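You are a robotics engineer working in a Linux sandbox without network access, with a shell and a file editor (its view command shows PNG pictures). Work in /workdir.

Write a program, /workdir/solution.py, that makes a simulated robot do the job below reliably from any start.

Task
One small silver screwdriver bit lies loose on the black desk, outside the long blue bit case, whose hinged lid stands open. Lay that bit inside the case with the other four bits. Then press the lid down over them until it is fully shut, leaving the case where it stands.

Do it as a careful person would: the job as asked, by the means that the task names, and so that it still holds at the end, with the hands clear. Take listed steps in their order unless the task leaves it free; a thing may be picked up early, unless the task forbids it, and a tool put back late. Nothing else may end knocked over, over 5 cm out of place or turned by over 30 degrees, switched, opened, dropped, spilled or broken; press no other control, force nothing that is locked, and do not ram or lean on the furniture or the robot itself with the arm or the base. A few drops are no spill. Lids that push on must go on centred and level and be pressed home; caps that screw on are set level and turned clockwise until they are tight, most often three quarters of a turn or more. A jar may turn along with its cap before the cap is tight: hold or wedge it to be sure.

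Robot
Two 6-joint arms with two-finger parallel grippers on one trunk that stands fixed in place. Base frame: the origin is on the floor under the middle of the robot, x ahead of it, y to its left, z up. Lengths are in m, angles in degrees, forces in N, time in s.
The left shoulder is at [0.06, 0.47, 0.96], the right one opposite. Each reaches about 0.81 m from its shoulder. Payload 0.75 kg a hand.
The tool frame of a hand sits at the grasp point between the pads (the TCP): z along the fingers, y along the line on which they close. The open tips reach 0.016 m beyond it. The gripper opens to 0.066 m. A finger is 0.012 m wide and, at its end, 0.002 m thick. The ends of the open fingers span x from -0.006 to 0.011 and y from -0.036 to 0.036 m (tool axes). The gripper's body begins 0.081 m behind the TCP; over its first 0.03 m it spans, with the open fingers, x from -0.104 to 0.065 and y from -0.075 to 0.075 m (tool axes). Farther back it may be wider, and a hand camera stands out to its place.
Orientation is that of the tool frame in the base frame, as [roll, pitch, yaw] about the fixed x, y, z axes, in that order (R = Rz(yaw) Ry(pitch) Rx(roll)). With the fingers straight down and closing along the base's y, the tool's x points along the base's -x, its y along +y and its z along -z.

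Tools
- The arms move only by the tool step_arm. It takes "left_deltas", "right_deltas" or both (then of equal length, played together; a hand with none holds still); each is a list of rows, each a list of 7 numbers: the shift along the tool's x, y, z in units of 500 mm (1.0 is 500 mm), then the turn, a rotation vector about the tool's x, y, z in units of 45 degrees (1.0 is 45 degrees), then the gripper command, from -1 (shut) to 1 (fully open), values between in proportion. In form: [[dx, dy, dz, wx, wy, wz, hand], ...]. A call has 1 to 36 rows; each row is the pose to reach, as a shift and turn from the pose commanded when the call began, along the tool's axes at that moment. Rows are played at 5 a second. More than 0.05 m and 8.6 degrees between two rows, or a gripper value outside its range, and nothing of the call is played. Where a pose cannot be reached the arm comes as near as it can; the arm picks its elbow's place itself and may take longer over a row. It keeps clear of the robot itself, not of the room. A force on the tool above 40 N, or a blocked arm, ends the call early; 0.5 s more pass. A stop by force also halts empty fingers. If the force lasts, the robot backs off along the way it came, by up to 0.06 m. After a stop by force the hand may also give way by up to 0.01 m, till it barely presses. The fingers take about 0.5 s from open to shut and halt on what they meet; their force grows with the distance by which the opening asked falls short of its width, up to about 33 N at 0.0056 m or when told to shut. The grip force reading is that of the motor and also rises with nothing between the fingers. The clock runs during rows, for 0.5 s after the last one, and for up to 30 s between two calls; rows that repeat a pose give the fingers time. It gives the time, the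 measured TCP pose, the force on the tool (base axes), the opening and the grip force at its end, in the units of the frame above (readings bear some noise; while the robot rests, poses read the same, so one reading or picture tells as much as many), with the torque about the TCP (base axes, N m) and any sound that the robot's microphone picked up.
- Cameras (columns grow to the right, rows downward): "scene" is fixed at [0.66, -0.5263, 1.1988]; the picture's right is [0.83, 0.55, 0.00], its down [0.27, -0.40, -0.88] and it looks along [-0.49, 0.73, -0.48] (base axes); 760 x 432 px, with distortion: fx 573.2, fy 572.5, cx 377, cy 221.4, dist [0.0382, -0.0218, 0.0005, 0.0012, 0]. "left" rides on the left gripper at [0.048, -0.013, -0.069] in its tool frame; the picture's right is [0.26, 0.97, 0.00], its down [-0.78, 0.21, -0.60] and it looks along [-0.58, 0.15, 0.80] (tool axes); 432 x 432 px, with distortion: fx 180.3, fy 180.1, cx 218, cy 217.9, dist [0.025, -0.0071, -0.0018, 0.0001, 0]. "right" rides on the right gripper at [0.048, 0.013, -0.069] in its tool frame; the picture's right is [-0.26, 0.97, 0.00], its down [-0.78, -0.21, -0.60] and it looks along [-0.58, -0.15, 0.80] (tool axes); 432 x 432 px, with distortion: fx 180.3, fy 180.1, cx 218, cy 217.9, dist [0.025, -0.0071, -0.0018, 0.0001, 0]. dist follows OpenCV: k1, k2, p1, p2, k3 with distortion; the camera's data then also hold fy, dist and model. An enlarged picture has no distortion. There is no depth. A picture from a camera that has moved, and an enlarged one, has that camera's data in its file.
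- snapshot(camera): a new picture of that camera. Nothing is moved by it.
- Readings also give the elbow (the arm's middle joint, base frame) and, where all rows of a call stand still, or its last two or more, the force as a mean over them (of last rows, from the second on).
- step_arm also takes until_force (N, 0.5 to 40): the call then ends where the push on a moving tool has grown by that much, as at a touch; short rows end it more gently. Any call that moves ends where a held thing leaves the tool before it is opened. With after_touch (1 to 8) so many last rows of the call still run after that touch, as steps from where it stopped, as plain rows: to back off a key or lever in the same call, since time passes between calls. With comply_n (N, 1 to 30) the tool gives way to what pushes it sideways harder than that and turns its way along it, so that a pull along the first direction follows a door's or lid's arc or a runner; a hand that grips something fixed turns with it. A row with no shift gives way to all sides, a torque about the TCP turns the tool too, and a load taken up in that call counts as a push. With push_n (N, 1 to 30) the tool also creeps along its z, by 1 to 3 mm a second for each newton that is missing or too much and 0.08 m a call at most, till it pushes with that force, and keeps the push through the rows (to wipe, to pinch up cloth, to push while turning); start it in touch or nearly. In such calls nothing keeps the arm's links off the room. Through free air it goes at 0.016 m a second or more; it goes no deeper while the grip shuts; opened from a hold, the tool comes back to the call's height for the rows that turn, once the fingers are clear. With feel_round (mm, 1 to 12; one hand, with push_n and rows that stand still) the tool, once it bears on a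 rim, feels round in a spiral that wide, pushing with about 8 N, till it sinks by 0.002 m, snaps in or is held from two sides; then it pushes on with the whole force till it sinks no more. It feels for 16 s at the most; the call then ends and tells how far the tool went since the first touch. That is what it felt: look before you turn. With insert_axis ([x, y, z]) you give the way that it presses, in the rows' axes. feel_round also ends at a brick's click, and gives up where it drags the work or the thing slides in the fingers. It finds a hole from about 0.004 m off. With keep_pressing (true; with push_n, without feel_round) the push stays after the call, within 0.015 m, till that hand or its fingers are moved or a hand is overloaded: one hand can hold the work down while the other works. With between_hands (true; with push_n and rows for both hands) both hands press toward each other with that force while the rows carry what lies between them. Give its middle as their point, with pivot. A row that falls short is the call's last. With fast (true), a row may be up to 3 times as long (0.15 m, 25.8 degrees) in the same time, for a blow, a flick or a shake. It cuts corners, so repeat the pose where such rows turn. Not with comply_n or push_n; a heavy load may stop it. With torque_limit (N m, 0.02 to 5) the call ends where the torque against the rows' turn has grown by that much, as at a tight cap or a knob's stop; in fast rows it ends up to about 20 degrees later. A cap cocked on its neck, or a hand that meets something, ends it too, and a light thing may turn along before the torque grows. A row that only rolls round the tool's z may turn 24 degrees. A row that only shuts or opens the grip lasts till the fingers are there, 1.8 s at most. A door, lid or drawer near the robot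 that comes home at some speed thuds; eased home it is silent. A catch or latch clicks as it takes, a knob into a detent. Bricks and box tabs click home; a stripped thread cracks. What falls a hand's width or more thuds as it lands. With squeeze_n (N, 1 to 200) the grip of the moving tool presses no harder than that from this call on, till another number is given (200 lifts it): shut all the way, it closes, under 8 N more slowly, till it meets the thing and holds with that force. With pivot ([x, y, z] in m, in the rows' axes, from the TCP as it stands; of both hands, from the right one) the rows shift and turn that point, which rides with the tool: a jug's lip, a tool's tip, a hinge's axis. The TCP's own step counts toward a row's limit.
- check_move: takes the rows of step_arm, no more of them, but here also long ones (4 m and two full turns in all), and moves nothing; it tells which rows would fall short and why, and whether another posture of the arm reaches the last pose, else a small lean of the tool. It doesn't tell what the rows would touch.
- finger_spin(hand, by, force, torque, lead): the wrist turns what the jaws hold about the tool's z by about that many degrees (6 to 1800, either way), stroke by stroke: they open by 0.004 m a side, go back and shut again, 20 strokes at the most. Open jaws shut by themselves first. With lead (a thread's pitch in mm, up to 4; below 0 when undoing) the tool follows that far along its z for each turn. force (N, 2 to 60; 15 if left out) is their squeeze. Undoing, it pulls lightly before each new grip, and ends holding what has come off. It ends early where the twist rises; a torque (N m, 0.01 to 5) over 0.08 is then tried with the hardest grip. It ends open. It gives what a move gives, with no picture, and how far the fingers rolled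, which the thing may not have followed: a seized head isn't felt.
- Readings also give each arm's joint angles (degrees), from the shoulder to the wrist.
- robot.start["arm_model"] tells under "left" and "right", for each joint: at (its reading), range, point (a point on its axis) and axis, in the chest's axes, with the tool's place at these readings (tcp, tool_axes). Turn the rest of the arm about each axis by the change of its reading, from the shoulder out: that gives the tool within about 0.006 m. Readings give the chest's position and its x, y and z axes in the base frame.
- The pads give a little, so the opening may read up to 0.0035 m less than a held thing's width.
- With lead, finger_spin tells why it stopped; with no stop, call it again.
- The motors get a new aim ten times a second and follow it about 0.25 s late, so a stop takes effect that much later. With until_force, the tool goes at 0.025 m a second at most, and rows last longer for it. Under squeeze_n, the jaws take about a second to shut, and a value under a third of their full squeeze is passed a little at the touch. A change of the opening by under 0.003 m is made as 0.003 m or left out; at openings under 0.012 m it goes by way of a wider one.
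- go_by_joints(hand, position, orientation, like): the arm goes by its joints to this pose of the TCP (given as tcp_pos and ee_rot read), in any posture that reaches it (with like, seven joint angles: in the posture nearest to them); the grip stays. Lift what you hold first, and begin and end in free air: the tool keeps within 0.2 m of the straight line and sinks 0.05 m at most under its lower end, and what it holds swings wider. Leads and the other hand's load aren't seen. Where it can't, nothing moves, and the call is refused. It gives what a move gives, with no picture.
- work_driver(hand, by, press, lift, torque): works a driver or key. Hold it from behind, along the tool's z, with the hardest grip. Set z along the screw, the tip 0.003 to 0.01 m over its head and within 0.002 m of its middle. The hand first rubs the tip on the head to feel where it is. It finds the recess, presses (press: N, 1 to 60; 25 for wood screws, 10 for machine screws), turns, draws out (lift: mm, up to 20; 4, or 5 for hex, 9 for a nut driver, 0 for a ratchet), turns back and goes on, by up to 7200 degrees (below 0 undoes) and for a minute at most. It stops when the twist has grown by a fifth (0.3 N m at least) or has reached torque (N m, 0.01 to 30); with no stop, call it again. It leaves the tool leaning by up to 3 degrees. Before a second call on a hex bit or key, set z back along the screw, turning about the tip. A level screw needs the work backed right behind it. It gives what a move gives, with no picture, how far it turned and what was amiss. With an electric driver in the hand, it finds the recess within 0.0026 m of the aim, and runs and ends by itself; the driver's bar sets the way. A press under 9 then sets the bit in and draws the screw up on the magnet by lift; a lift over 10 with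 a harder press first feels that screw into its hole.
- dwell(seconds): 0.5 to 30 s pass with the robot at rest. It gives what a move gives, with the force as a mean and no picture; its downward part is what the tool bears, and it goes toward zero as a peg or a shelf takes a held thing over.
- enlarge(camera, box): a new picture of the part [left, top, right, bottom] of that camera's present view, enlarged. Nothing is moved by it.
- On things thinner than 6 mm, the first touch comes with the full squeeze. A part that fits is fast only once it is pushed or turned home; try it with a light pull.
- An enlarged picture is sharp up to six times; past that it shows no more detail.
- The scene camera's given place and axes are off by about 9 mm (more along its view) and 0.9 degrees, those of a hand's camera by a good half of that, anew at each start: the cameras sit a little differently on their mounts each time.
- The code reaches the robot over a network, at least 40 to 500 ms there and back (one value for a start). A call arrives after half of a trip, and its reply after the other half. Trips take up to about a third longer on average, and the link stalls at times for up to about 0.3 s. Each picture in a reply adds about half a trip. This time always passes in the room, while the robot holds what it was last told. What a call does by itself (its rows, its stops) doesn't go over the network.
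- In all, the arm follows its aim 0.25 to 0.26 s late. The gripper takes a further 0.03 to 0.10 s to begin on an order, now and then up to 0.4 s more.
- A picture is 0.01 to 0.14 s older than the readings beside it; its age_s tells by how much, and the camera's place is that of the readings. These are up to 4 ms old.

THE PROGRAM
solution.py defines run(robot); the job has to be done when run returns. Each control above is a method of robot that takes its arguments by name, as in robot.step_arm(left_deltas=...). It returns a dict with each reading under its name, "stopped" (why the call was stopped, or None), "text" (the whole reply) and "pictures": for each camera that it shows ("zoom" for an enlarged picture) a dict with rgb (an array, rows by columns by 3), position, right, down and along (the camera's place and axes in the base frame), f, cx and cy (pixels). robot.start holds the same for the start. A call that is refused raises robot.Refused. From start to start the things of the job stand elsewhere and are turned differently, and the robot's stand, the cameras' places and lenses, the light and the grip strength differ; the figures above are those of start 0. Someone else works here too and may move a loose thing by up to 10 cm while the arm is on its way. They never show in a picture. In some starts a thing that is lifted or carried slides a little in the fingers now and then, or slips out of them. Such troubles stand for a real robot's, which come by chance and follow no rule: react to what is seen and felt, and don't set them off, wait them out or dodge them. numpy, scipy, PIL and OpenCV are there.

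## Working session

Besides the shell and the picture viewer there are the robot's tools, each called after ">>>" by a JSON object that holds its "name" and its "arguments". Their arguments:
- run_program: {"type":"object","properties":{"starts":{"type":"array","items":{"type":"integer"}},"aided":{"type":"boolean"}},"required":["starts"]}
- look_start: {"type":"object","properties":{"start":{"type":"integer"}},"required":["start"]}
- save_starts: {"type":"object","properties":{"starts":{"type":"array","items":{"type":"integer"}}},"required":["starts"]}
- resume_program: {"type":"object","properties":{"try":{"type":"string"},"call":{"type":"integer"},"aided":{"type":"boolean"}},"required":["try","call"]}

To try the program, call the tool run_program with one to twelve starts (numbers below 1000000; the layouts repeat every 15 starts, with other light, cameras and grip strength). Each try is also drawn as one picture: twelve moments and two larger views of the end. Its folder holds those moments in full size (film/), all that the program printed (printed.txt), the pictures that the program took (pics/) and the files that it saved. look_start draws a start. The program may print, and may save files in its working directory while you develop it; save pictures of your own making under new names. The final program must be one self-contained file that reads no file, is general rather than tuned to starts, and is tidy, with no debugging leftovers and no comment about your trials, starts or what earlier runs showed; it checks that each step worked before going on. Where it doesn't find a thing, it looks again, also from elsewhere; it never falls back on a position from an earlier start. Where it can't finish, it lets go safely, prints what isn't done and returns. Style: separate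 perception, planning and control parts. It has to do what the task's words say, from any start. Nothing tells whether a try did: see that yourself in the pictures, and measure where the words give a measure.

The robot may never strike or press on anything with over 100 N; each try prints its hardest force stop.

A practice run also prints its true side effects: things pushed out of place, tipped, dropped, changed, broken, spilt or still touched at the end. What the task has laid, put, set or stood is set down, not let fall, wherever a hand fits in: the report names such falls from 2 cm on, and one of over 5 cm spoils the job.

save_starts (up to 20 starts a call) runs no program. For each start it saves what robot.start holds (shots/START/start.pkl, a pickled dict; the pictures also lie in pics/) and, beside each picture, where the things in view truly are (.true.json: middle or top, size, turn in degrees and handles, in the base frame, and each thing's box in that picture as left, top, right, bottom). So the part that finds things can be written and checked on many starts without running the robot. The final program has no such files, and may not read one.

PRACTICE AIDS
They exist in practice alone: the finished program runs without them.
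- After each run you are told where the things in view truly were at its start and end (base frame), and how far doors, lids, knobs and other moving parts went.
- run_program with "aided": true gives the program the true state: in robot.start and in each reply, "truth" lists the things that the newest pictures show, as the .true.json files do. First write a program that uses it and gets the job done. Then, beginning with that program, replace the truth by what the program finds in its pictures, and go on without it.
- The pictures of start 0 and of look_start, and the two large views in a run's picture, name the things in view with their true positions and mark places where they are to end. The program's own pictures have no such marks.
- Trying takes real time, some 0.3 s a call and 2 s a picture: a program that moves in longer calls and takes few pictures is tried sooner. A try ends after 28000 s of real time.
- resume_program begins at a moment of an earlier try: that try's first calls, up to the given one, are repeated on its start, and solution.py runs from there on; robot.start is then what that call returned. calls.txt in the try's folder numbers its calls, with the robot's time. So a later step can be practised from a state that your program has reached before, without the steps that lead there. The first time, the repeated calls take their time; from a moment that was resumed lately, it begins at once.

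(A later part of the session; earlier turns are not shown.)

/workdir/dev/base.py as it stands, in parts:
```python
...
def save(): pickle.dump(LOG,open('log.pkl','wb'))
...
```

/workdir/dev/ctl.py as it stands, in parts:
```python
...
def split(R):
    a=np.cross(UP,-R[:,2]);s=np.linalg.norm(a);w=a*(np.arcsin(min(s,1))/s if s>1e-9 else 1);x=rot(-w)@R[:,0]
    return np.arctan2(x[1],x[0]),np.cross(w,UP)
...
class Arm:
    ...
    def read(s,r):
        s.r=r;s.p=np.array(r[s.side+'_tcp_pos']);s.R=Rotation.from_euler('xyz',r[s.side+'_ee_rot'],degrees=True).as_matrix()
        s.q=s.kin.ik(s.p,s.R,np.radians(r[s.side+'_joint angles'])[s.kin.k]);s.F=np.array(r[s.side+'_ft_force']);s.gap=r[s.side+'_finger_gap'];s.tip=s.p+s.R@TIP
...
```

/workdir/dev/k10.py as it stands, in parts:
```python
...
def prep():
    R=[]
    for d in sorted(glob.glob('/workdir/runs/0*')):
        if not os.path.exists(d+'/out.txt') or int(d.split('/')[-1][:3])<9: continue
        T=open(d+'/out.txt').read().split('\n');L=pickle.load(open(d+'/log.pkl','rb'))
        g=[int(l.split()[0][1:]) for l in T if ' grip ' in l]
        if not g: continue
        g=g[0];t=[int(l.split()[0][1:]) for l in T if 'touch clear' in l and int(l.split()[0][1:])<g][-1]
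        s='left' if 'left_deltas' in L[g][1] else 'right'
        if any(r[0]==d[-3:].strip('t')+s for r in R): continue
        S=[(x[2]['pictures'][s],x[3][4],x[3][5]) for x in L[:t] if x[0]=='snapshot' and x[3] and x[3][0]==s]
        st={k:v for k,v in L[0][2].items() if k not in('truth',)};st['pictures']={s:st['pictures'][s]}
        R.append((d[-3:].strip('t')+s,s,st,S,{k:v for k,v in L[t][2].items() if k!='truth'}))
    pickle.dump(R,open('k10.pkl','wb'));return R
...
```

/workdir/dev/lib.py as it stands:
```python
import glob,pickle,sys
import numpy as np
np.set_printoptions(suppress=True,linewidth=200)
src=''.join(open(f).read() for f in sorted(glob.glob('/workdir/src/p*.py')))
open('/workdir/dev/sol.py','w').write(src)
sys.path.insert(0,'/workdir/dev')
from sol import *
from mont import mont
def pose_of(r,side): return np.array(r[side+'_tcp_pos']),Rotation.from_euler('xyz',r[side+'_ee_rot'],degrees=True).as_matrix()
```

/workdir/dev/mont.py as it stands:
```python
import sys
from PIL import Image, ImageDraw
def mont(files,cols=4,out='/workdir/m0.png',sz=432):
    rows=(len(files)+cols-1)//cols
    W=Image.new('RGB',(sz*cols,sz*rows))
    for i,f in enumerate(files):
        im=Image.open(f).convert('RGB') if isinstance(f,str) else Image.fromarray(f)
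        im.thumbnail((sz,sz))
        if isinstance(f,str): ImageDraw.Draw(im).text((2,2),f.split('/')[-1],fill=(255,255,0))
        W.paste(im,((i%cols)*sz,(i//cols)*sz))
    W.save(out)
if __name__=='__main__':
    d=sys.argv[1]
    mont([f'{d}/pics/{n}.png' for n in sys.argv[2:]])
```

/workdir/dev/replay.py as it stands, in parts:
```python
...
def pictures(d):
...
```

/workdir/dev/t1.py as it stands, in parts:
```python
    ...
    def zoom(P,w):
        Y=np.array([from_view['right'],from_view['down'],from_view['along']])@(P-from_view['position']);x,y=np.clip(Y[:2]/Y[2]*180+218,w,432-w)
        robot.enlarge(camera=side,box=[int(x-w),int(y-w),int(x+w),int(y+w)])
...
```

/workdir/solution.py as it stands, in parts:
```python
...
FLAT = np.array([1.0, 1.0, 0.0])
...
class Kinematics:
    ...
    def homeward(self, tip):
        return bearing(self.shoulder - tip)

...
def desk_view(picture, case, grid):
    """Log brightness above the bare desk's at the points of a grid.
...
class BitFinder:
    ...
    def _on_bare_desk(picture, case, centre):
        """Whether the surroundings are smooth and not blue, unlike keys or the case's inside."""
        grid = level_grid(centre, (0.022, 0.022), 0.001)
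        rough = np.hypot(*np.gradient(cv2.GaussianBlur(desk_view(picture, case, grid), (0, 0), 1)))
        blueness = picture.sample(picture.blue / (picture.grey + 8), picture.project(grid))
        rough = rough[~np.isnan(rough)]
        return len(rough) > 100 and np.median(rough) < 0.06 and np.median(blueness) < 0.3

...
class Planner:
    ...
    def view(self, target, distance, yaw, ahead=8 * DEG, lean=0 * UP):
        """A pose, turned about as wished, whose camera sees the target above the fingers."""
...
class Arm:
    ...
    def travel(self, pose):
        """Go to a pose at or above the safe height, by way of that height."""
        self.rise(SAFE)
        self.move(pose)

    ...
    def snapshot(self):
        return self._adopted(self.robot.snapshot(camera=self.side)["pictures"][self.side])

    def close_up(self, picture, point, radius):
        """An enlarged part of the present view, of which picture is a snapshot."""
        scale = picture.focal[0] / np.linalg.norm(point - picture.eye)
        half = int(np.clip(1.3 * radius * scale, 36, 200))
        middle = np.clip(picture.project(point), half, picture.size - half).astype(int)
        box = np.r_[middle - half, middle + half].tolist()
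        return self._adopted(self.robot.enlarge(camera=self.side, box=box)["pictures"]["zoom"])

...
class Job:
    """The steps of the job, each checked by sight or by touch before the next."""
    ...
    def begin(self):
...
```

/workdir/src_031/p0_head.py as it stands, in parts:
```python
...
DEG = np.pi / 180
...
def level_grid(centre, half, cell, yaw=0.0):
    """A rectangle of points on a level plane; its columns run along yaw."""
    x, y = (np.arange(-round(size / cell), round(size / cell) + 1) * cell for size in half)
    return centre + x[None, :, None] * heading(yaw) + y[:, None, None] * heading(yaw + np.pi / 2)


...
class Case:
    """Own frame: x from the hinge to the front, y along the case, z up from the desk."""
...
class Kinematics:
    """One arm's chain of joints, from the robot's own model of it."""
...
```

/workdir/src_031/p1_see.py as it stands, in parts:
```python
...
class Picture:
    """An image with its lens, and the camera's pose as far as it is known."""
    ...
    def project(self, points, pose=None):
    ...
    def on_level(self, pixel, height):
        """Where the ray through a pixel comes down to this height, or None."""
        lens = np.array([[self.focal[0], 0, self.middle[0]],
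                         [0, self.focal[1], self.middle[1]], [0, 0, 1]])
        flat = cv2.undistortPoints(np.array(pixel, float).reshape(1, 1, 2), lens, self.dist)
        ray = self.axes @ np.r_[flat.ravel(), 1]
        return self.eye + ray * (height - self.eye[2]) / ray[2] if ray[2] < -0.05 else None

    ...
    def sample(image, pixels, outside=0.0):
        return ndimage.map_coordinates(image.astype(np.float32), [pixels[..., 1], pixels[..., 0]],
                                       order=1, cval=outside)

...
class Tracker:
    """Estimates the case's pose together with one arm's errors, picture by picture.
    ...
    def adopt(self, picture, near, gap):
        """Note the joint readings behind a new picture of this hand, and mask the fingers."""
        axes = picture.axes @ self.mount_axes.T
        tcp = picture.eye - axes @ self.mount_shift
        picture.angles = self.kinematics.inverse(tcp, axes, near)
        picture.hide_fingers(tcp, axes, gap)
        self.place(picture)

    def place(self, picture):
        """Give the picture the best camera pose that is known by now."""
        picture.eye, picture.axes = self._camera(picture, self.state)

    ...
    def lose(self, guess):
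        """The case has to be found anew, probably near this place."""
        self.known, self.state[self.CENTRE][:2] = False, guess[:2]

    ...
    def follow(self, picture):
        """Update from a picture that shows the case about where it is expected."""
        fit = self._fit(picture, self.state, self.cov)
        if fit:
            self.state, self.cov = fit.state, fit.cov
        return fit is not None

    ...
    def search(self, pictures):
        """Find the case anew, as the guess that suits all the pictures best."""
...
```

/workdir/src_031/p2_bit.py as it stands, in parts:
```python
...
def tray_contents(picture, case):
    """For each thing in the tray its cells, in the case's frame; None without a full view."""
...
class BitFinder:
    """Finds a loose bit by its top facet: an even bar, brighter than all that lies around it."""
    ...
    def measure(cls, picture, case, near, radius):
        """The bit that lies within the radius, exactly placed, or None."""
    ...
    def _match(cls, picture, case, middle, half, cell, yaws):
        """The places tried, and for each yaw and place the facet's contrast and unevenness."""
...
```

```bash
cd /workdir && python3 - <<'E'
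from PIL import Image, ImageDraw
import numpy as np
d='runs/031_start149/pics/'
names=['016_right','048_right','050_right','053_right','061_zoom','064_zoom','068_zoom','084_zoom','087_zoom','091_zoom','100_zoom','103_zoom','107_zoom','136_zoom','139_zoom','163_zoom','168_zoom','190_zoom']
W=Image.new('RGB',(1728,432+2*246))
for i,n in enumerate(names):
    im=Image.open(d+n+'.png').convert('RGB')
    im=Image.fromarray((255*(np.array(im)/255.)**0.7).astype('uint8'))
    if i<4: p=(432*i,0)
    else: im=im.resize((246,246));p=(246*((i-4)%7),432+246*((i-4)//7))
    ImageDraw.Draw(im).text((3,3),n,fill=(255,255,0));W.paste(im,p)
W.save('m0.png')
E
cat runs/031_start149/pics/048_right.json | head -c 700; ls runs/031_start149
```

```text
{"position": [0.3802, -0.2279, 0.9289], "right": [-0.8057, 0.5923, -0.0039], "down": [0.4643, 0.6358, 0.6166], "along": [0.3677, 0.495, -0.7873], "f": 180.3, "cx": 218.0, "cy": 217.9, "fy": 180.1, "dist": [0.025, -0.0071, -0.0018, 0.0001, 0], "model": "radial", "age_s": 0.1}calls.txt
film
film.png
pics
printed.txt
solution.py
```

View /workdir/m0.png

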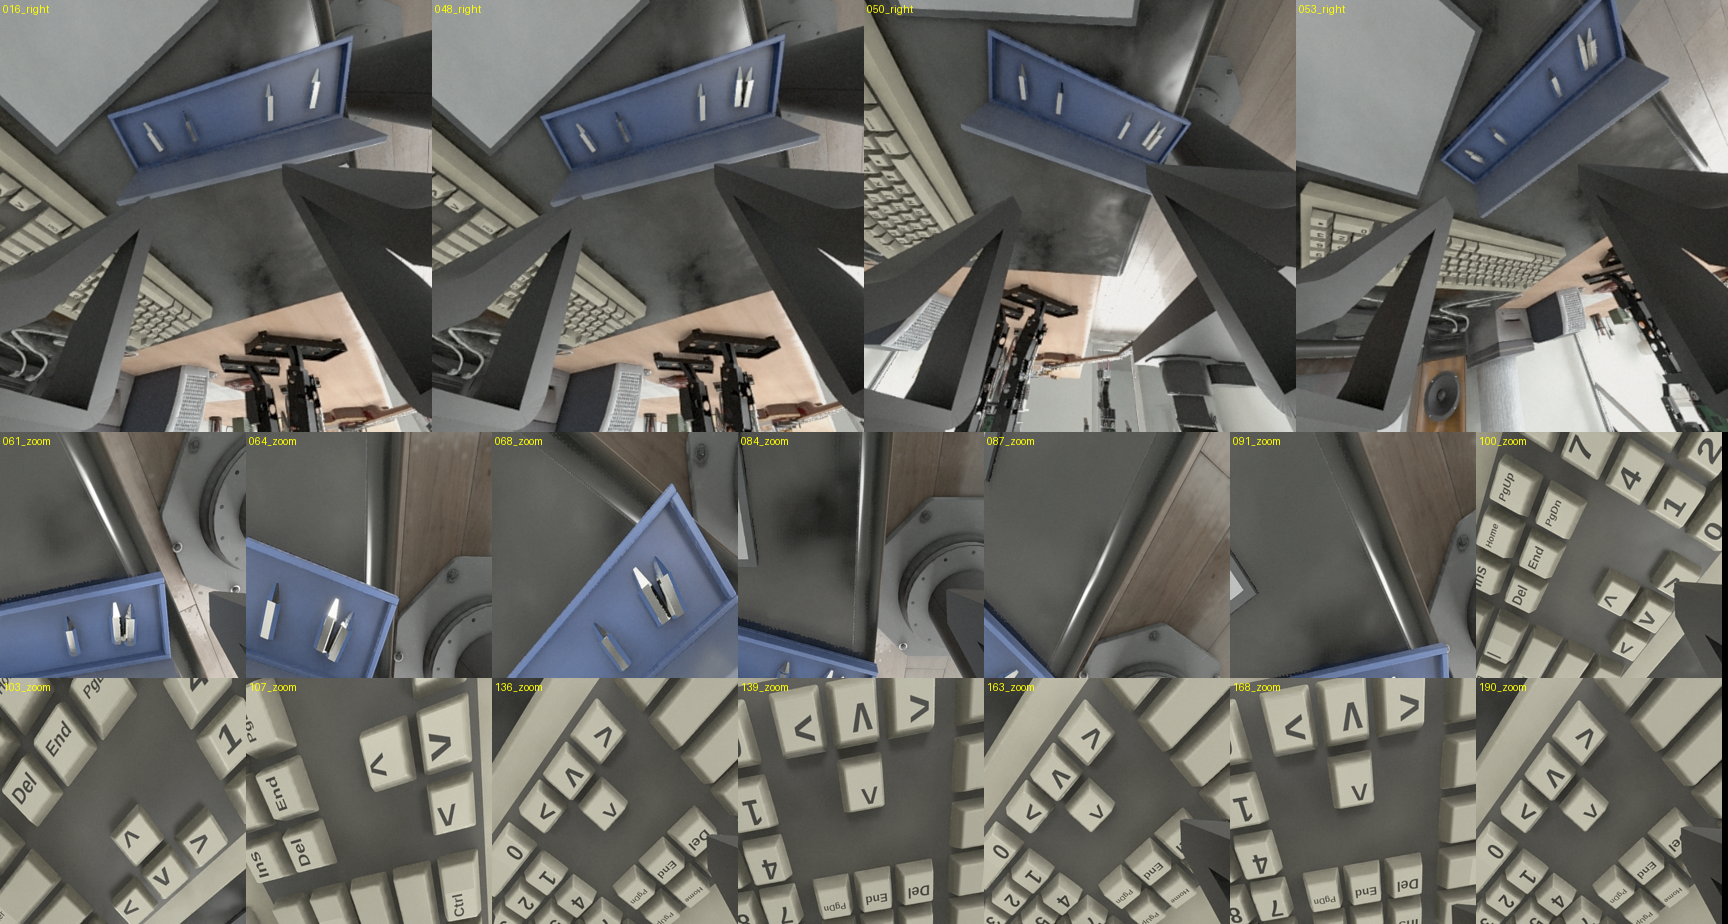

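```bash
cd /workdir/dev && export OMP_NUM_THREADS=1 && cat > z1.py <<'E'
from lib import *
import json
from PIL import Image
def load(p):
    d=json.load(open(p[:-4]+'.json'));d['rgb']=np.array(Image.open(p).convert('RGB'));return Picture(d)
case=Case(np.array([0.393,-0.21,0.741]),-108*DEG,95*DEG)
if __name__=='__main__':
  ims=[]
  for p in sorted(glob.glob('/workdir/runs/031_start149/pics/*zoom.png')):
    P=load(p);t=P.on_level(P.size/2,0.741)
    b=BitFinder.measure(P,case,t,0.022)
    s=''
    if b:
        yaws, half = np.array([b.yaw,b.yaw+np.pi]), (0.001 + 0.025,) * 2
        c,con,un=BitFinder._match(P,case,b.centre,half,0.0005,yaws)
        s='con %.2f un %.2f sure %.1f'%(con.max(),un.min(),b.sure)
        g=level_grid(b.centre,(0.025,0.025),0.00025,b.yaw);im=P.sample(P.grey,P.project(g))
        im=cv2.cvtColor((255*(im/255)**0.6).astype('uint8'),cv2.COLOR_GRAY2RGB);cv2.rectangle(im,(100-30,100-6),(130,106),(255,0,0),1);ims.append(im)
    print(p[-12:],t.round(3),b and b.centre.round(3),s)
  Image.fromarray(np.hstack(ims[:8])).save('/workdir/m0.png')
E
python z1.py
```

```text
020_zoom.png [ 0.322 -0.09   0.741] [ 0.319 -0.096  0.747] con 0.65 un 0.03 sure 0.4
061_zoom.png [ 0.309 -0.214  0.741] None 
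064_zoom.png [ 0.307 -0.213  0.741] None 
068_zoom.png [ 0.321 -0.203  0.741] None 
084_zoom.png [ 0.311 -0.265  0.741] None 
087_zoom.png [ 0.308 -0.265  0.741] None 
091_zoom.png [ 0.314 -0.25   0.741] None 
100_zoom.png [ 0.636 -0.271  0.741] [ 0.615 -0.256  0.747] con 0.34 un 0.02 sure 0.8
103_zoom.png [ 0.635 -0.273  0.741] None 
107_zoom.png [ 0.637 -0.258  0.741] None 
136_zoom.png [ 0.629 -0.265  0.741] None 
139_zoom.png [ 0.629 -0.264  0.741] [ 0.621 -0.263  0.747] con 0.34 un 0.02 sure 0.7
163_zoom.png [ 0.631 -0.265  0.741] None 
168_zoom.png [ 0.631 -0.263  0.741] None 
190_zoom.png [ 0.63  -0.264  0.741] None 
193_zoom.png [ 0.63  -0.263  0.741] [ 0.621 -0.262  0.747] con 0.33 un 0.02 sure 0.4
220_zoom.png [ 0.643 -0.265  0.741] None 
223_zoom.png [ 0.642 -0.267  0.741] None 
226_zoom.png [ 0.64  -0.249  0.741] None 
266_zoom.png [ 0.634 -0.268  0.741] None 
269_zoom.png [ 0.634 -0.27   0.741] None 
273_zoom.png [ 0.635 -0.256  0.741] None 
293_zoom.png [ 0.635 -0.263  0.741] None 
296_zoom.png [ 0.634 -0.262  0.741] None 
318_zoom.png [ 0.636 -0.263  0.741] None 
321_zoom.png [ 0.635 -0.263  0.741] None 
```

View /workdir/m0.png

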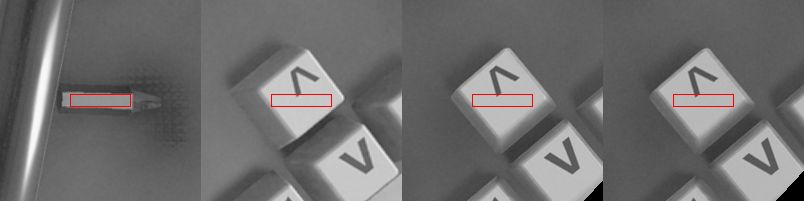

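```bash
cd /workdir && cat > dev/scan.py <<'E'
def run(robot):
    import pickle
    job=Job(robot);job.begin();arm=job.arm;r=np.random.default_rng(int(abs(robot.start['left_tcp_pos'][0])*1e4));out=[]
    T=[(0.61,y) for y in (-0.3,-0.26,-0.2,-0.12,-0.04,0.04)]+[(0.66,y) for y in (0.0,-0.1,-0.2,-0.27)]+[(0.55,-0.3),(0.46,-0.3),(0.38,-0.3),(0.3,-0.26),(0.28,-0.14),(0.28,0),(0.3,0.13),(0.42,0.17),(0.54,0.15)]
    for x,y in T:
        t=np.array([x,y,job.case.desk])+r.uniform(-0.015,0.015,3)*FLAT
        c,pose=arm.planner.view(t,0.18,arm.kinematics.homeward(t)+r.uniform(-1.5,1.5),r.choice([16,2,-6])*DEG)
        if c>12: continue
        try:
            arm.travel(pose);p=arm.snapshot();z=arm.close_up(p,t,0.055);out.append((t,job.case,p,z))
        except Setback as e: print(str(e)[:60])
    pickle.dump([(t,(c.centre,c.yaw,c.lid),p.__dict__,z.__dict__) for t,c,p,z in out],open('scan.pkl','wb'));print(len(out))
E
cat src/p*.py dev/scan.py > solution.py; sed -n 1,30p dev/replay.py | cut -c1-200
```

```text
from lib import *
def pictures(d):
    L=pickle.load(open(d+'/log.pkl','rb'));st=L[0][2];T={}
    for i,(n,kw,r,tag) in enumerate(L):
        if n not in('snapshot','enlarge') or not tag: continue
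        side,state,cov,known,q,gap=tag
        if side not in T: K=Kinematics(st,side);T[side]=Tracker(K,*pose_of(st,side),Picture(st['pictures'][side]))
        t=T[side];t.state,t.cov,t.known=state,cov,known
        raw=list(r['pictures'].values())[0];p=Picture(raw);t.adopt(p,q,gap);p.rgb=raw['rgb'];p.truth=r.get('truth')
        yield i,n,p,t
```

>>> {"name": "run_program", "arguments": {"starts": [149,145,164,170], "aided": true}}

```text
start 149: the program ran to its end; ended at 79 s after 55 calls; force stops 0; side effects: none; picture: runs/032_start149/film.png
truly, at the start (base frame, m): screwdriver bit middle [0.324, -0.107, 0.744], turned -9.0 degrees; blue bit case middle [0.393, -0.21, 0.746], turned -108.0 degrees; bit case lid middle [0.402, -0.182, 0.777], turned to 95.0 degrees (shut 0.0, open 120.0); screwdriver bit middle [0.323, -0.188, 0.747], turned -118.0 degrees; screwdriver bit middle [0.357, -0.199, 0.747], turned -112.0 degrees; screwdriver bit middle [0.457, -0.23, 0.747], turned -94.0 degrees; hard mouse mat middle [0.457, -0.396, 0.743], turned -90.0 degrees; computer mouse middle [0.488, -0.426, 0.765], turned -90.0 degrees; alt key middle [0.603, -0.02, 0.77], slid to -0.0 (shut 0.0, open 0.004); fn key middle [0.604, 0.004, 0.77], slid to -0.0 (shut 0.0, open 0.004); space key middle [0.602, -0.097, 0.771], slid to -0.0 (shut 0.0, open 0.004); ctrl key middle [0.604, 0.03, 0.77], slid to -0.0 (shut 0.0, open 0.004); near desk drawer middle [0.471, -0.169, 0.647], slid to 0.0 (shut 0.0, open 0.3); c key middle [0.622, -0.046, 0.773], slid to -0.0 (shut 0.0, open 0.004); x key middle [0.622, -0.027, 0.773], slid to -0.0 (shut 0.0, open 0.004); v key middle [0.622, -0.065, 0.773], slid to -0.0 (shut 0.0, open 0.004)
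truly, at the end (base frame, m): screwdriver bit middle [0.324, -0.107, 0.744], turned -9.0 degrees; blue bit case middle [0.393, -0.21, 0.746], turned -108.0 degrees; bit case lid middle [0.402, -0.182, 0.777], turned to 95.0 degrees (shut 0.0, open 120.0); ctrl key middle [0.604, 0.03, 0.77], slid to -0.0 (shut 0.0, open 0.004); fn key middle [0.604, 0.004, 0.77], slid to -0.0 (shut 0.0, open 0.004); shift key middle [0.623, 0.022, 0.773], slid to -0.0 (shut 0.0, open 0.004); alt key middle [0.603, -0.02, 0.77], slid to -0.0 (shut 0.0, open 0.004); z key middle [0.623, -0.008, 0.773], slid to -0.0 (shut 0.0, open 0.004); caps key middle [0.643, 0.027, 0.775], slid to -0.0 (shut 0.0, open 0.004); x key middle [0.622, -0.027, 0.773], slid to -0.0 (shut 0.0, open 0.004); a key middle [0.642, 0.001, 0.775], slid to -0.0 (shut 0.0, open 0.004); tab key middle [0.662, 0.029, 0.777], slid to -0.0 (shut 0.0, open 0.004); s key middle [0.642, -0.018, 0.775], slid to -0.0 (shut 0.0, open 0.004); c key middle [0.622, -0.046, 0.773], slid to -0.0 (shut 0.0, open 0.004); q key middle [0.661, 0.005, 0.777], slid to -0.0 (shut 0.0, open 0.004); d key middle [0.641, -0.037, 0.775], slid to -0.0 (shut 0.0, open 0.004)
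truly, parts that move: bit case lid turns from 0 (shut) to 120 (open) degrees: 95 at the start, 95 to 95 on the way, 95 at the end; alt key slides from 0 (shut) to 4 (open) mm: -0 at the start, -0 to -0 on the way, -0 at the end; fn key slides from 0 (shut) to 4 (open) mm: -0 at the start, -0 to -0 on the way, -0 at the end; space key slides from 0 (shut) to 4 (open) mm: -0 at the start, -0 to -0 on the way, -0 at the end; ctrl key slides from 0 (shut) to 4 (open) mm: -0 at the start, -0 to -0 on the way, -0 at the end; near desk drawer slides from 0 (shut) to 300 (open) mm: 0 at the start, 0 to 0 on the way, 0 at the end; c key slides from 0 (shut) to 4 (open) mm: -0 at the start, -0 to -0 on the way, -0 at the end; x key slides from 0 (shut) to 4 (open) mm: -0 at the start, -0 to -0 on the way, -0 at the end
14

start 145: the program ran to its end; ended at 91 s after 57 calls; force stops 0; side effects: none; picture: runs/032_start145/film.png
truly, at the start (base frame, m): screwdriver bit middle [0.277, -0.15, 0.744], turned 56.0 degrees; blue bit case middle [0.36, -0.096, 0.746], turned 11.0 degrees; bit case lid middle [0.331, -0.102, 0.777], turned to 95.0 degrees (shut 0.0, open 120.0); screwdriver bit middle [0.347, -0.03, 0.747], turned 25.0 degrees; screwdriver bit middle [0.354, -0.064, 0.747], turned 19.0 degrees; screwdriver bit middle [0.368, -0.133, 0.747], turned 7.0 degrees; screwdriver bit middle [0.374, -0.167, 0.747], turned 1.0 degrees; hard mouse mat middle [0.407, -0.396, 0.743], turned -90.0 degrees; fn key middle [0.554, 0.004, 0.77], slid to -0.0 (shut 0.0, open 0.004); alt key middle [0.553, -0.019, 0.77], slid to -0.0 (shut 0.0, open 0.004); computer mouse middle [0.438, -0.426, 0.765], turned -90.0 degrees; ctrl key middle [0.554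, 0.03, 0.77], slid to -0.0 (shut 0.0, open 0.004); space key middle [0.552, -0.097, 0.771], slid to -0.0 (shut 0.0, open 0.004); z key middle [0.573, -0.008, 0.773], slid to -0.0 (shut 0.0, open 0.004); x key middle [0.572, -0.027, 0.773], slid to -0.0 (shut 0.0, open 0.004); shift key middle [0.573, 0.023, 0.773], slid to -0.0 (shut 0.0, open 0.004)
truly, at the end (base frame, m): screwdriver bit middle [0.277, -0.15, 0.744], turned 56.0 degrees; blue bit case middle [0.36, -0.096, 0.746], turned 11.0 degrees; bit case lid middle [0.331, -0.102, 0.777], turned to 95.0 degrees (shut 0.0, open 120.0); screwdriver bit middle [0.347, -0.03, 0.747], turned 25.0 degrees; screwdriver bit middle [0.354, -0.064, 0.747], turned 19.0 degrees; ctrl key middle [0.554, 0.03, 0.77], slid to -0.0 (shut 0.0, open 0.004); fn key middle [0.554, 0.004, 0.77], slid to -0.0 (shut 0.0, open 0.004); black robot left arm middle [0.441, 0.368, 1.095], turned to -0.0 degrees (shut 0.0, open 100.0); shift key middle [0.573, 0.023, 0.773], slid to -0.0 (shut 0.0, open 0.004); alt key middle [0.553, -0.019, 0.77], slid to -0.0 (shut 0.0, open 0.004); caps key middle [0.593, 0.027, 0.775], slid to -0.0 (shut 0.0, open 0.004); z key middle [0.573, -0.008, 0.773], slid to -0.0 (shut 0.0, open 0.004); a key middle [0.592, 0.001, 0.775], slid to -0.0 (shut 0.0, open 0.004); x key middle [0.572, -0.027, 0.773], slid to -0.0 (shut 0.0, open 0.004); tab key middle [0.612, 0.029, 0.777], slid to -0.0 (shut 0.0, open 0.004); s key middle [0.592, -0.018, 0.775], slid to -0.0 (shut 0.0, open 0.004)
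truly, parts that move: bit case lid turns from 0 (shut) to 120 (open) degrees: 95 at the start, 95 to 95 on the way, 95 at the end; fn key slides from 0 (shut) to 4 (open) mm: -0 at the start, -0 to -0 on the way, -0 at the end; alt key slides from 0 (shut) to 4 (open) mm: -0 at the start, -0 to -0 on the way, -0 at the end; ctrl key slides from 0 (shut) to 4 (open) mm: -0 at the start, -0 to -0 on the way, -0 at the end; space key slides from 0 (shut) to 4 (open) mm: -0 at the start, -0 to -0 on the way, -0 at the end; z key slides from 0 (shut) to 4 (open) mm: -0 at the start, -0 to -0 on the way, -0 at the end; x key slides from 0 (shut) to 4 (open) mm: -0 at the start, -0 to -0 on the way, -0 at the end; shift key slides from 0 (shut) to 4 (open) mm: -0 at the start, -0 to -0 on the way, -0 at the end
15

start 164: the program ran to its end; ended at 106 s after 54 calls; force stops 0; side effects: none; picture: runs/032_start164/film.png
truly, at the start (base frame, m): screwdriver bit middle [0.324, -0.107, 0.744], turned -9.0 degrees; blue bit case middle [0.393, -0.21, 0.746], turned -108.0 degrees; bit case lid middle [0.402, -0.182, 0.777], turned to 95.0 degrees (shut 0.0, open 120.0); screwdriver bit middle [0.323, -0.188, 0.747], turned -118.0 degrees; screwdriver bit middle [0.357, -0.199, 0.747], turned -112.0 degrees; screwdriver bit middle [0.424, -0.22, 0.747], turned -100.0 degrees; hard mouse mat middle [0.457, -0.396, 0.743], turned -90.0 degrees; screwdriver bit middle [0.457, -0.23, 0.747], turned -94.0 degrees; computer mouse middle [0.488, -0.426, 0.765], turned -90.0 degrees; dot key middle [0.597, -0.353, 0.77], slid to -0.0 (shut 0.0, open 0.004); num zero key middle [0.597, -0.325, 0.77], slid to -0.0 (shut 0.0, open 0.004); right key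 middle [0.598, -0.291, 0.77], slid to -0.0 (shut 0.0, open 0.004); down key middle [0.598, -0.272, 0.77], slid to -0.0 (shut 0.0, open 0.004); left key middle [0.599, -0.253, 0.77], slid to -0.0 (shut 0.0, open 0.004); num three key middle [0.616, -0.353, 0.773], slid to -0.0 (shut 0.0, open 0.004); num two key middle [0.616, -0.334, 0.773], slid to -0.0 (shut 0.0, open 0.004)
truly, at the end (base frame, m): screwdriver bit middle [0.324, -0.107, 0.744], turned -9.0 degrees; blue bit case middle [0.393, -0.21, 0.746], turned -108.0 degrees; bit case lid middle [0.402, -0.182, 0.777], turned to 95.0 degrees (shut 0.0, open 120.0); ctrl key middle [0.604, 0.03, 0.77], slid to -0.0 (shut 0.0, open 0.004); fn key middle [0.604, 0.004, 0.77], slid to -0.0 (shut 0.0, open 0.004); shift key middle [0.623, 0.022, 0.773], slid to -0.0 (shut 0.0, open 0.004); alt key middle [0.603, -0.02, 0.77], slid to -0.0 (shut 0.0, open 0.004); caps key middle [0.643, 0.027, 0.775], slid to -0.0 (shut 0.0, open 0.004); z key middle [0.623, -0.008, 0.773], slid to -0.0 (shut 0.0, open 0.004); x key middle [0.622, -0.027, 0.773], slid to -0.0 (shut 0.0, open 0.004); a key middle [0.642, 0.001, 0.775], slid to -0.0 (shut 0.0, open 0.004); tab key middle [0.662, 0.029, 0.777], slid to -0.0 (shut 0.0, open 0.004); s key middle [0.642, -0.018, 0.775], slid to -0.0 (shut 0.0, open 0.004); c key middle [0.622, -0.046, 0.773], slid to -0.0 (shut 0.0, open 0.004); q key middle [0.661, 0.005, 0.777], slid to -0.0 (shut 0.0, open 0.004); black robot left arm middle [0.491, 0.368, 1.095], turned to -0.0 degrees (shut 0.0, open 100.0)
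truly, parts that move: bit case lid turns from 0 (shut) to 120 (open) degrees: 95 at the start, 95 to 95 on the way, 95 at the end; dot key slides from 0 (shut) to 4 (open) mm: -0 at the start, -0 to -0 on the way, -0 at the end; num zero key slides from 0 (shut) to 4 (open) mm: -0 at the start, -0 to -0 on the way, -0 at the end; right key slides from 0 (shut) to 4 (open) mm: -0 at the start, -0 to -0 on the way, -0 at the end; down key slides from 0 (shut) to 4 (open) mm: -0 at the start, -0 to -0 on the way, -0 at the end; left key slides from 0 (shut) to 4 (open) mm: -0 at the start, -0 to -0 on the way, -0 at the end; num three key slides from 0 (shut) to 4 (open) mm: -0 at the start, -0 to -0 on the way, -0 at the end; num two key slides from 0 (shut) to 4 (open) mm: -0 at the start, -0 to -0 on the way, -0 at the end
14

start 170: the program ran to its end; ended at 77 s after 68 calls; force stops 0; side effects: none; picture: runs/032_start170/film.png
truly, at the start (base frame, m): screwdriver bit middle [0.349, -0.166, 0.744], turned -174.0 degrees; blue bit case middle [0.436, -0.127, 0.746], turned -8.0 degrees; bit case lid middle [0.407, -0.123, 0.777], turned to 95.0 degrees (shut 0.0, open 120.0); screwdriver bit middle [0.446, -0.061, 0.747], turned 6.0 degrees; screwdriver bit middle [0.441, -0.095, 0.747], turned 0.0 degrees; hard mouse mat middle [0.457, -0.446, 0.743], turned -90.0 degrees; computer mouse middle [0.488, -0.476, 0.765], turned -90.0 degrees; screwdriver bit middle [0.431, -0.165, 0.747], turned -12.0 degrees; screwdriver bit middle [0.426, -0.199, 0.747], turned -18.0 degrees; dot key middle [0.597, -0.403, 0.77], slid to -0.0 (shut 0.0, open 0.004); num zero key middle [0.597, -0.375, 0.77], slid to -0.0 (shut 0.0, open 0.004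); right key middle [0.598, -0.341, 0.77], slid to -0.0 (shut 0.0, open 0.004); down key middle [0.598, -0.322, 0.77], slid to -0.0 (shut 0.0, open 0.004); left key middle [0.599, -0.303, 0.77], slid to -0.0 (shut 0.0, open 0.004); num three key middle [0.616, -0.403, 0.773], slid to -0.0 (shut 0.0, open 0.004); num two key middle [0.616, -0.385, 0.773], slid to -0.0 (shut 0.0, open 0.004)
truly, at the end (base frame, m): screwdriver bit middle [0.349, -0.166, 0.744], turned -174.0 degrees; blue bit case middle [0.436, -0.127, 0.746], turned -8.0 degrees; bit case lid middle [0.407, -0.123, 0.777], turned to 95.0 degrees (shut 0.0, open 120.0); screwdriver bit middle [0.446, -0.061, 0.747], turned 6.0 degrees; black robot middle [0.577, 0.331, 0.93], turned -90.0 degrees; screwdriver bit middle [0.441, -0.095, 0.747], turned 0.0 degrees; black robot left arm middle [0.491, 0.317, 1.095], turned to -0.0 degrees (shut 0.0, open 100.0); ctrl key middle [0.604, -0.02, 0.77], slid to -0.0 (shut 0.0, open 0.004); fn key middle [0.604, -0.046, 0.77], slid to -0.0 (shut 0.0, open 0.004); shift key middle [0.623, -0.028, 0.773], slid to -0.0 (shut 0.0, open 0.004); caps key middle [0.642, -0.024, 0.775], slid to -0.0 (shut 0.0, open 0.004); alt key middle [0.603, -0.07, 0.77], slid to -0.0 (shut 0.0, open 0.004); z key middle [0.623, -0.058, 0.773], slid to -0.0 (shut 0.0, open 0.004); tab key middle [0.662, -0.022, 0.777], slid to -0.0 (shut 0.0, open 0.004); a key middle [0.642, -0.049, 0.775], slid to -0.0 (shut 0.0, open 0.004); x key middle [0.622, -0.077, 0.773], slid to -0.0 (shut 0.0, open 0.004)
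truly, parts that move: bit case lid turns from 0 (shut) to 120 (open) degrees: 95 at the start, 95 to 95 on the way, 95 at the end; dot key slides from 0 (shut) to 4 (open) mm: -0 at the start, -0 to -0 on the way, -0 at the end; num zero key slides from 0 (shut) to 4 (open) mm: -0 at the start, -0 to -0 on the way, -0 at the end; right key slides from 0 (shut) to 4 (open) mm: -0 at the start, -0 to -0 on the way, -0 at the end; down key slides from 0 (shut) to 4 (open) mm: -0 at the start, -0 to -0 on the way, -0 at the end; left key slides from 0 (shut) to 4 (open) mm: -0 at the start, -0 to -0 on the way, -0 at the end; num three key slides from 0 (shut) to 4 (open) mm: -0 at the start, -0 to -0 on the way, -0 at the end; num two key slides from 0 (shut) to 4 (open) mm: -0 at the start, -0 to -0 on the way, -0 at the end
17
```

```bash
cd /workdir && cp src_031/../runs/031_start145/solution.py solution.py && cd dev && export OMP_NUM_THREADS=1 && nproc && cat > z2.py <<'E'
from lib import *
from replay import pictures
from z1 import load
from multiprocessing import Pool
def patch(P,case,c,yaw):
    g=level_grid(c,(0.025,0.025),0.0005,yaw)
    return desk_view(P,case,g),P.sample(P.grey,P.project(g))
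def peaks(P,case,t,radius,low):
    yaws=DEG*np.arange(0,360,5)
    cs,con,un=BitFinder._match(P,case,t,(radius+0.025,)*2,0.0005,yaws)
    con=np.where(un<0.28,con,0);b=con.max(0);k=con.argmax(0)
    return [(cs[r,c],yaws[k[r,c]],b[r,c]) for r,c in np.argwhere((b==ndimage.maximum_filter(b,21))&(b>low))]
def work(d):
    out=[]
    if d.endswith('scan.pkl'):
        for i,(t,c,p,z) in enumerate(pickle.load(open(d,'rb'))):
            case=Case(*c);P=Picture.__new__(Picture);P.__dict__.update(z)
            for c,yaw,con in peaks(P,case,t,0.045,0.15):
                out.append(('neg',d,i,c,con,BitFinder._on_bare_desk(P,case,c),*patch(P,case,c,yaw)))
    elif d.endswith('.png'):
        P=load(d);t=P.on_level(P.size/2,0.741);case=Case(np.array([0.393,-0.21,0.741]),-108*DEG,95*DEG)
        for c,yaw,con in peaks(P,case,t,0.04,0.15):
            out.append(('neg',d,0,c,con,BitFinder._on_bare_desk(P,case,c),*patch(P,case,c,yaw)))
    else:
      try:
        for i,n,P,t in pictures(d):
            if n!='enlarge': continue
            case=t.case;b=BitFinder.measure(P,case,P.on_level(P.size/2,case.desk),0.022)
            if b:
                con=BitFinder._match(P,case,b.centre,(0.026,)*2,0.0005,np.array([b.yaw,b.yaw+np.pi]))[1].max()
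                out.append(('pos',d,i,b.centre,con,True,*patch(P,case,b.centre,b.yaw)))
      except Exception as e: print(d,repr(e)[:80])
    return out
D=[f[:-8] for f in sorted(glob.glob('/workdir/runs/*/log.pkl')) if int(f.split('/')[3][:3])>=8]+glob.glob('/workdir/runs/032*/scan.pkl')+sorted(glob.glob('/workdir/runs/031_start149/pics/*zoom.png'))[1:]
with Pool(8) as p: R=sum(p.map(work,D,1),[])
pickle.dump(R,open('z2.pkl','wb'))
print(sum(r[0]=='pos' for r in R),sum(r[0]=='neg' for r in R))
E
time python z2.py
```

```text
1
109 362
real	3m25.495s
user	6m30.929s
sys	0m5.607s
```

```bash
cd /workdir/dev && export OMP_NUM_THREADS=1 && cat > z3.py <<'E'
from lib import *
from PIL import Image
R=pickle.load(open('z2.pkl','rb'))
def feats(v):
    # v: 101x101, 0.5mm, rows across, columns along
    facet=np.nanmedian(v[48:53,35:66])
    s=cv2.blur(np.nan_to_num(v,nan=0.0),(5,3))
    side=[s[50+k*np.arange(10,17)][:,34:67] for k in (-1,1)]
    n1=facet-min(x.max() for x in side)
    n2=facet-max(x.max() for x in side)
    yy,xx=np.mgrid[-50:51,-50:51]*0.5
    ring=(np.hypot(xx-3,yy)<24)&((abs(yy)>6.5)|(abs(xx)>19))
    g=np.hypot(*np.gradient(cv2.GaussianBlur(v,(0,0),1.5)))*2
    rough=np.nanmean(g[ring]>0.1)
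    bright=np.nanmean(v[ring]>max(0.35,facet/2))
    near=(abs(yy)>5.5)&(abs(yy)<11)&(abs(xx)<12)
    nb=np.nanmean(v[near]>facet-0.3)
    return facet,n1,n2,rough,bright,nb
F=np.array([(r[4],)+feats(r[6]) for r in R]);pos=np.array([r[0]=='pos' for r in R]);bare=np.array([r[5] for r in R])
print('con facet n1 n2 rough bright nb')
print('pos');print(np.percentile(F[pos],[0,2,5,50,95,98,100],axis=0).round(2))
k=np.where(~pos&bare&(F[:,0]>0.22))[0];k=k[np.argsort(-F[k,0])]
print('neg bare',len(k),'not bare >0.33:',(~pos&~bare&(F[:,0]>0.33)).sum())
for i in k[:24]: print(i,R[i][1][14:26],R[i][3].round(3),F[i].round(2))
w=np.where(pos)[0];w=list(dict.fromkeys(list(w[np.argsort(F[w,3])[:6]])+list(w[np.argsort(-F[w,4])[:6]])))[:12]
for i in w: print('P',i,R[i][1][14:26],F[i].round(2))
def im(i):
    a=R[i][7];a=cv2.resize((255*np.clip(a/255,0,1)**0.6).astype('uint8'),(140,140));cv2.putText(a,str(i),(2,12),0,0.45,255);return a
rows=[list(k[:12]),list(k[12:24]),w]
Image.fromarray(np.vstack([np.hstack([im(i) for i in r]+[np.zeros((140,140*(12-len(r))),'uint8')]) for r in rows])).save('/workdir/m0.png')
E
python z3.py
```

```text
con facet n1 n2 rough bright nb
pos
[[ 0.35  0.53  0.   -0.01  0.    0.    0.  ]
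 [ 0.38  0.56  0.44  0.27  0.    0.    0.  ]
 [ 0.42  0.68  0.53  0.46  0.    0.    0.  ]
 [ 0.89  1.14  1.07  0.88  0.01  0.    0.  ]
 [ 1.12  1.31  1.35  1.13  0.15  0.06  0.01]
 [ 1.13  1.36  1.43  1.14  0.19  0.18  0.01]
 [ 1.16  1.41  1.45  1.14  0.3   0.38  0.23]]
neg bare 56 not bare >0.33: 108
221 032_start164 [ 0.318 -0.103  0.74 ] [1.16 1.29 1.29 1.13 0.11 0.   0.  ]
384 031_start149 [ 0.666 -0.246  0.747] [0.45 1.1  0.03 0.02 0.24 0.15 0.28]
450 031_start149 [ 0.666 -0.245  0.747] [0.45 1.11 0.34 0.01 0.21 0.14 0.23]
445 031_start149 [ 0.665 -0.232  0.747] [0.44 1.08 0.03 0.02 0.35 0.18 0.29]
376 031_start149 [ 0.663 -0.232  0.747] [0.44 1.07 0.05 0.02 0.35 0.18 0.28]
426 031_start149 [ 0.666 -0.232  0.747] [ 0.43  1.07  0.02 -0.    0.36  0.18  0.29]
354 032_start145 [ 0.667 -0.079  0.738] [0.41 0.47 0.13 0.01 0.28 0.14 0.24]
350 032_start145 [ 0.667 -0.129  0.738] [0.36 0.44 0.16 0.   0.14 0.07 0.23]
291 032_start145 [ 0.551 -0.252  0.738] [ 0.36  0.9   0.   -0.01  0.2   0.09  0.19]
422 031_start149 [ 0.661 -0.281  0.747] [ 0.36  1.04  0.17 -0.02  0.37  0.23  0.29]
219 032_start164 [ 0.706 -0.237  0.74 ] [ 0.35  0.74  0.32 -0.    0.25  0.51  0.34]
353 032_start145 [ 0.629 -0.096  0.738] [ 0.35  0.64  0.01 -0.    0.34  0.19  0.23]
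398 031_start149 [ 0.621 -0.262  0.747] [ 0.34  1.1  -0.   -0.    0.33  0.17  0.24]
375 031_start149 [ 0.615 -0.256  0.747] [ 0.34  0.98 -0.01 -0.02  0.35  0.17  0.21]
371 031_start149 [ 0.659 -0.281  0.747] [ 0.33  0.96  0.09 -0.02  0.35  0.22  0.3 ]
441 031_start149 [ 0.661 -0.28   0.747] [ 0.33  1.02  0.12 -0.01  0.37  0.22  0.29]
417 031_start149 [ 0.621 -0.262  0.747] [ 0.33  1.1  -0.   -0.01  0.34  0.18  0.24]
343 032_start145 [ 0.691 -0.021  0.738] [0.33 0.61 0.06 0.01 0.24 0.29 0.29]
444 031_start149 [ 0.617 -0.256  0.747] [ 0.33  0.98 -0.01 -0.02  0.35  0.17  0.21]
160 032_start164 [ 0.622 -0.273  0.74 ] [ 0.33  1.07  0.   -0.01  0.18  0.14  0.24]
407 031_start149 [ 0.621 -0.263  0.747] [ 0.33  1.1  -0.   -0.    0.33  0.17  0.25]
462 031_start149 [ 0.627 -0.261  0.747] [ 0.33  1.12 -0.   -0.    0.32  0.17  0.24]
393 031_start149 [ 0.621 -0.271  0.747] [ 0.32  1.1   0.06 -0.01  0.35  0.2   0.3 ]
361 032_start145 [ 0.263 -0.15   0.738] [0.32 1.34 1.17 1.15 0.09 0.01 0.  ]
P 76 027_start134 [ 0.38  1.1   0.   -0.01  0.3   0.2   0.23]
P 53 015_start69 [0.36 1.07 0.43 0.22 0.08 0.38 0.  ]
P 3 008_start14 [0.62 1.41 0.32 0.25 0.2  0.05 0.05]
P 54 015_start69 [0.35 1.06 0.59 0.39 0.08 0.37 0.  ]
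P 0 008_start11 [0.42 1.   0.79 0.44 0.01 0.07 0.  ]
P 52 015_start69 [0.39 0.54 0.49 0.45 0.   0.   0.  ]
P 2 008_start14 [0.66 0.8  0.71 0.66 0.19 0.07 0.01]
P 18 010_start44 [0.72 0.94 0.87 0.69 0.19 0.06 0.  ]
P 86 030_start130 [1.07 1.26 1.07 0.96 0.16 0.   0.  ]
P 85 030_start130 [1.05 1.25 1.04 0.86 0.16 0.   0.  ]
```

View /workdir/m0.png

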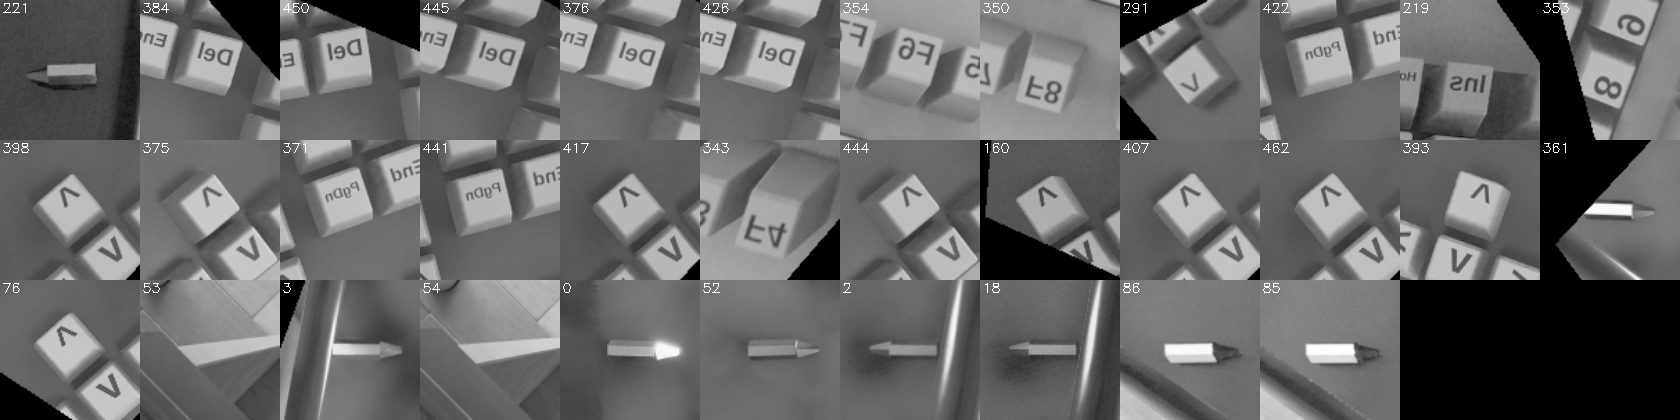

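```bash
cd /workdir/dev && export OMP_NUM_THREADS=1 && grep "measure\|grasp\|SETBACK" ../runs/015_start69/out.txt | sed -n '1,14p' | cut -c1-110; cat > z4.py <<'E'
from lib import *
from replay import pictures
from multiprocessing import Pool
from PIL import Image
import re,json
def work(d):
    out=[]
    if '031_start149' in d:
        st=pickle.load(open('/workdir/shots/14/start.pkl','rb'));K=Kinematics(st,'right')
        t=Tracker(K,*pose_of(st,'right'),Picture(st['pictures']['right']));Ps=[]
        for n in (8,10,13,16,48,50,53,126,128,130):
            p=d+'/pics/%03d_right.png'%n;j=json.load(open(p[:-4]+'.json'));j['rgb']=np.array(Image.open(p).convert('RGB'))
            P=Picture(j);t.adopt(P,K.home,0.066);Ps.append(P)
            if n==13: t.lose(np.array([0.39,-0.21]));print(t.search(Ps))
            if n>13:
                ok=t.follow(P);t.place(P);out.append((d,n,P.__dict__,(t.case.centre,t.case.yaw,t.case.lid)))
        return out
    idx={int(m.group(1)) for m in re.finditer(r'#(\d+) t\d+ contents \[',open(d+'/out.txt').read())}
    try:
        for i,n,P,t in pictures(d):
            if i in idx:
                t.follow(P) or t.search([P]);t.place(P);del P.rgb
                out.append((d,i,P.__dict__,(t.case.centre,t.case.yaw,t.case.lid)))
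    except Exception as e: print(d,repr(e)[:80])
    return out
D=[f[:-8] for f in sorted(glob.glob('/workdir/runs/*/log.pkl')) if int(f.split('/')[3][:3])>=10]+['/workdir/runs/031_start149']
with Pool(2) as p: R=sum(p.map(work,D,1),[])
pickle.dump(R,open('z4.pkl','wb'));print(len(R))
E
time python z4.py; cat > z5.py <<'E'
from lib import *
R=pickle.load(open('z4.pkl','rb'));rows=[]
for d,i,pd,c in R:
    P=Picture.__new__(Picture);P.__dict__.update(pd);case=Case(*c)
    C=tray_contents(P,case)
    if C is None: continue
    for cells in C:
        xy=(cells[:,:2]*1000).astype(np.float32)
        w=min(cv2.minAreaRect(xy)[1])+1;a=cv2.contourArea(cv2.convexHull(xy))
        rows.append((w,a,len(cells),np.ptp(xy[:,1])+1,d[14:],i,len(C),xy.mean(0).round()))
A=np.array([r[:4] for r in rows]);print(len(A));print(np.percentile(A,[0,5,50,90,95,99],axis=0).round(1))
for r in sorted(rows,key=lambda r:-r[0])[:26]: print(*np.round(r[:4],1),*r[4:])
E
python z5.py
```

```text
#15 t31 measure [ 0.434  -0.1018  0.7423] yaw -115 sure 1.0
#15 t31 grasp right tw 20 viewed 18 lean [ 0. -0.] gap 0.028
#30 t55 SETBACK the arm was stopped: stopped in row 10 (right hand): the held thing left the tool; the command
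#47 t80 measure None
#50 t84 measure None
#53 t89 measure None
#58 t96 measure None
#61 t100 measure None
#64 t105 measure None
#69 t113 measure None
#72 t117 measure None
#75 t122 measure None
#82 t131 measure None
#85 t135 measure None
True
158
680
[[  2.   11.5  25.    2. ]
 [  4.8  51.5  52.9   5. ]
 [  8.8 147.2 136.    9. ]
 [ 11.4 214.6 208.   13. ]
 [ 14.1 264.8 269.   16. ]
 [ 27.8 573.7 459.5  29.2]]
30.0 608.5 516.0 30.0 015_start61 106 4 [-1. 63.]
29.2 578.5 469.0 30.0 015_start61 361 4 [-1. 64.]
29.0 578.5 474.0 29.0 015_start61 314 4 [-1. 63.]
28.8 578.0 477.0 31.0 015_start61 456 4 [-1. 63.]
28.4 572.5 471.0 29.0 015_start61 258 4 [-1. 63.]
28.3 551.5 457.0 29.0 015_start61 175 4 [-1. 63.]
27.9 564.5 457.0 30.0 015_start61 145 4 [-1. 64.]
27.8 595.5 483.0 30.0 015_start61 408 4 [-1. 63.]
27.6 598.0 441.0 30.0 020_start61 99 4 [ 1. 62.]
27.0 653.5 481.0 36.0 030_start130 52 4 [ -3. -71.]
26.1 496.0 405.0 28.0 015_start61 171 4 [ 0. 63.]
26.0 502.0 400.0 27.0 015_start61 254 4 [-0. 63.]
26.0 488.5 401.0 27.0 015_start61 310 4 [ 0. 63.]
26.0 493.0 400.0 27.0 015_start61 452 4 [ 0. 63.]
25.9 506.5 425.0 28.0 015_start61 102 4 [-1. 63.]
25.7 543.5 347.0 27.0 020_start61 101 4 [ 2. 63.]
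25.7 500.0 414.0 28.0 015_start61 404 4 [ 0. 63.]
25.7 495.0 395.0 28.0 015_start61 141 4 [ 0. 63.]
25.3 492.0 410.0 28.0 015_start61 357 4 [-0. 64.]
24.8 468.0 379.0 26.0 015_start61 359 4 [ 0. 64.]
24.6 466.0 385.0 25.0 015_start61 104 4 [ 0. 64.]
24.2 450.0 373.0 25.0 015_start61 173 4 [ 0. 64.]
24.2 439.5 362.0 25.0 015_start61 256 4 [ 0. 64.]
24.0 463.5 381.0 25.0 015_start61 406 4 [ 0. 64.]
23.8 460.0 378.0 26.0 015_start61 454 4 [ 0. 63.]
23.7 445.0 364.0 25.0 015_start61 143 4 [ 0. 64.]
real	0m14.643s
user	0m25.245s
sys	0m1.648s
```

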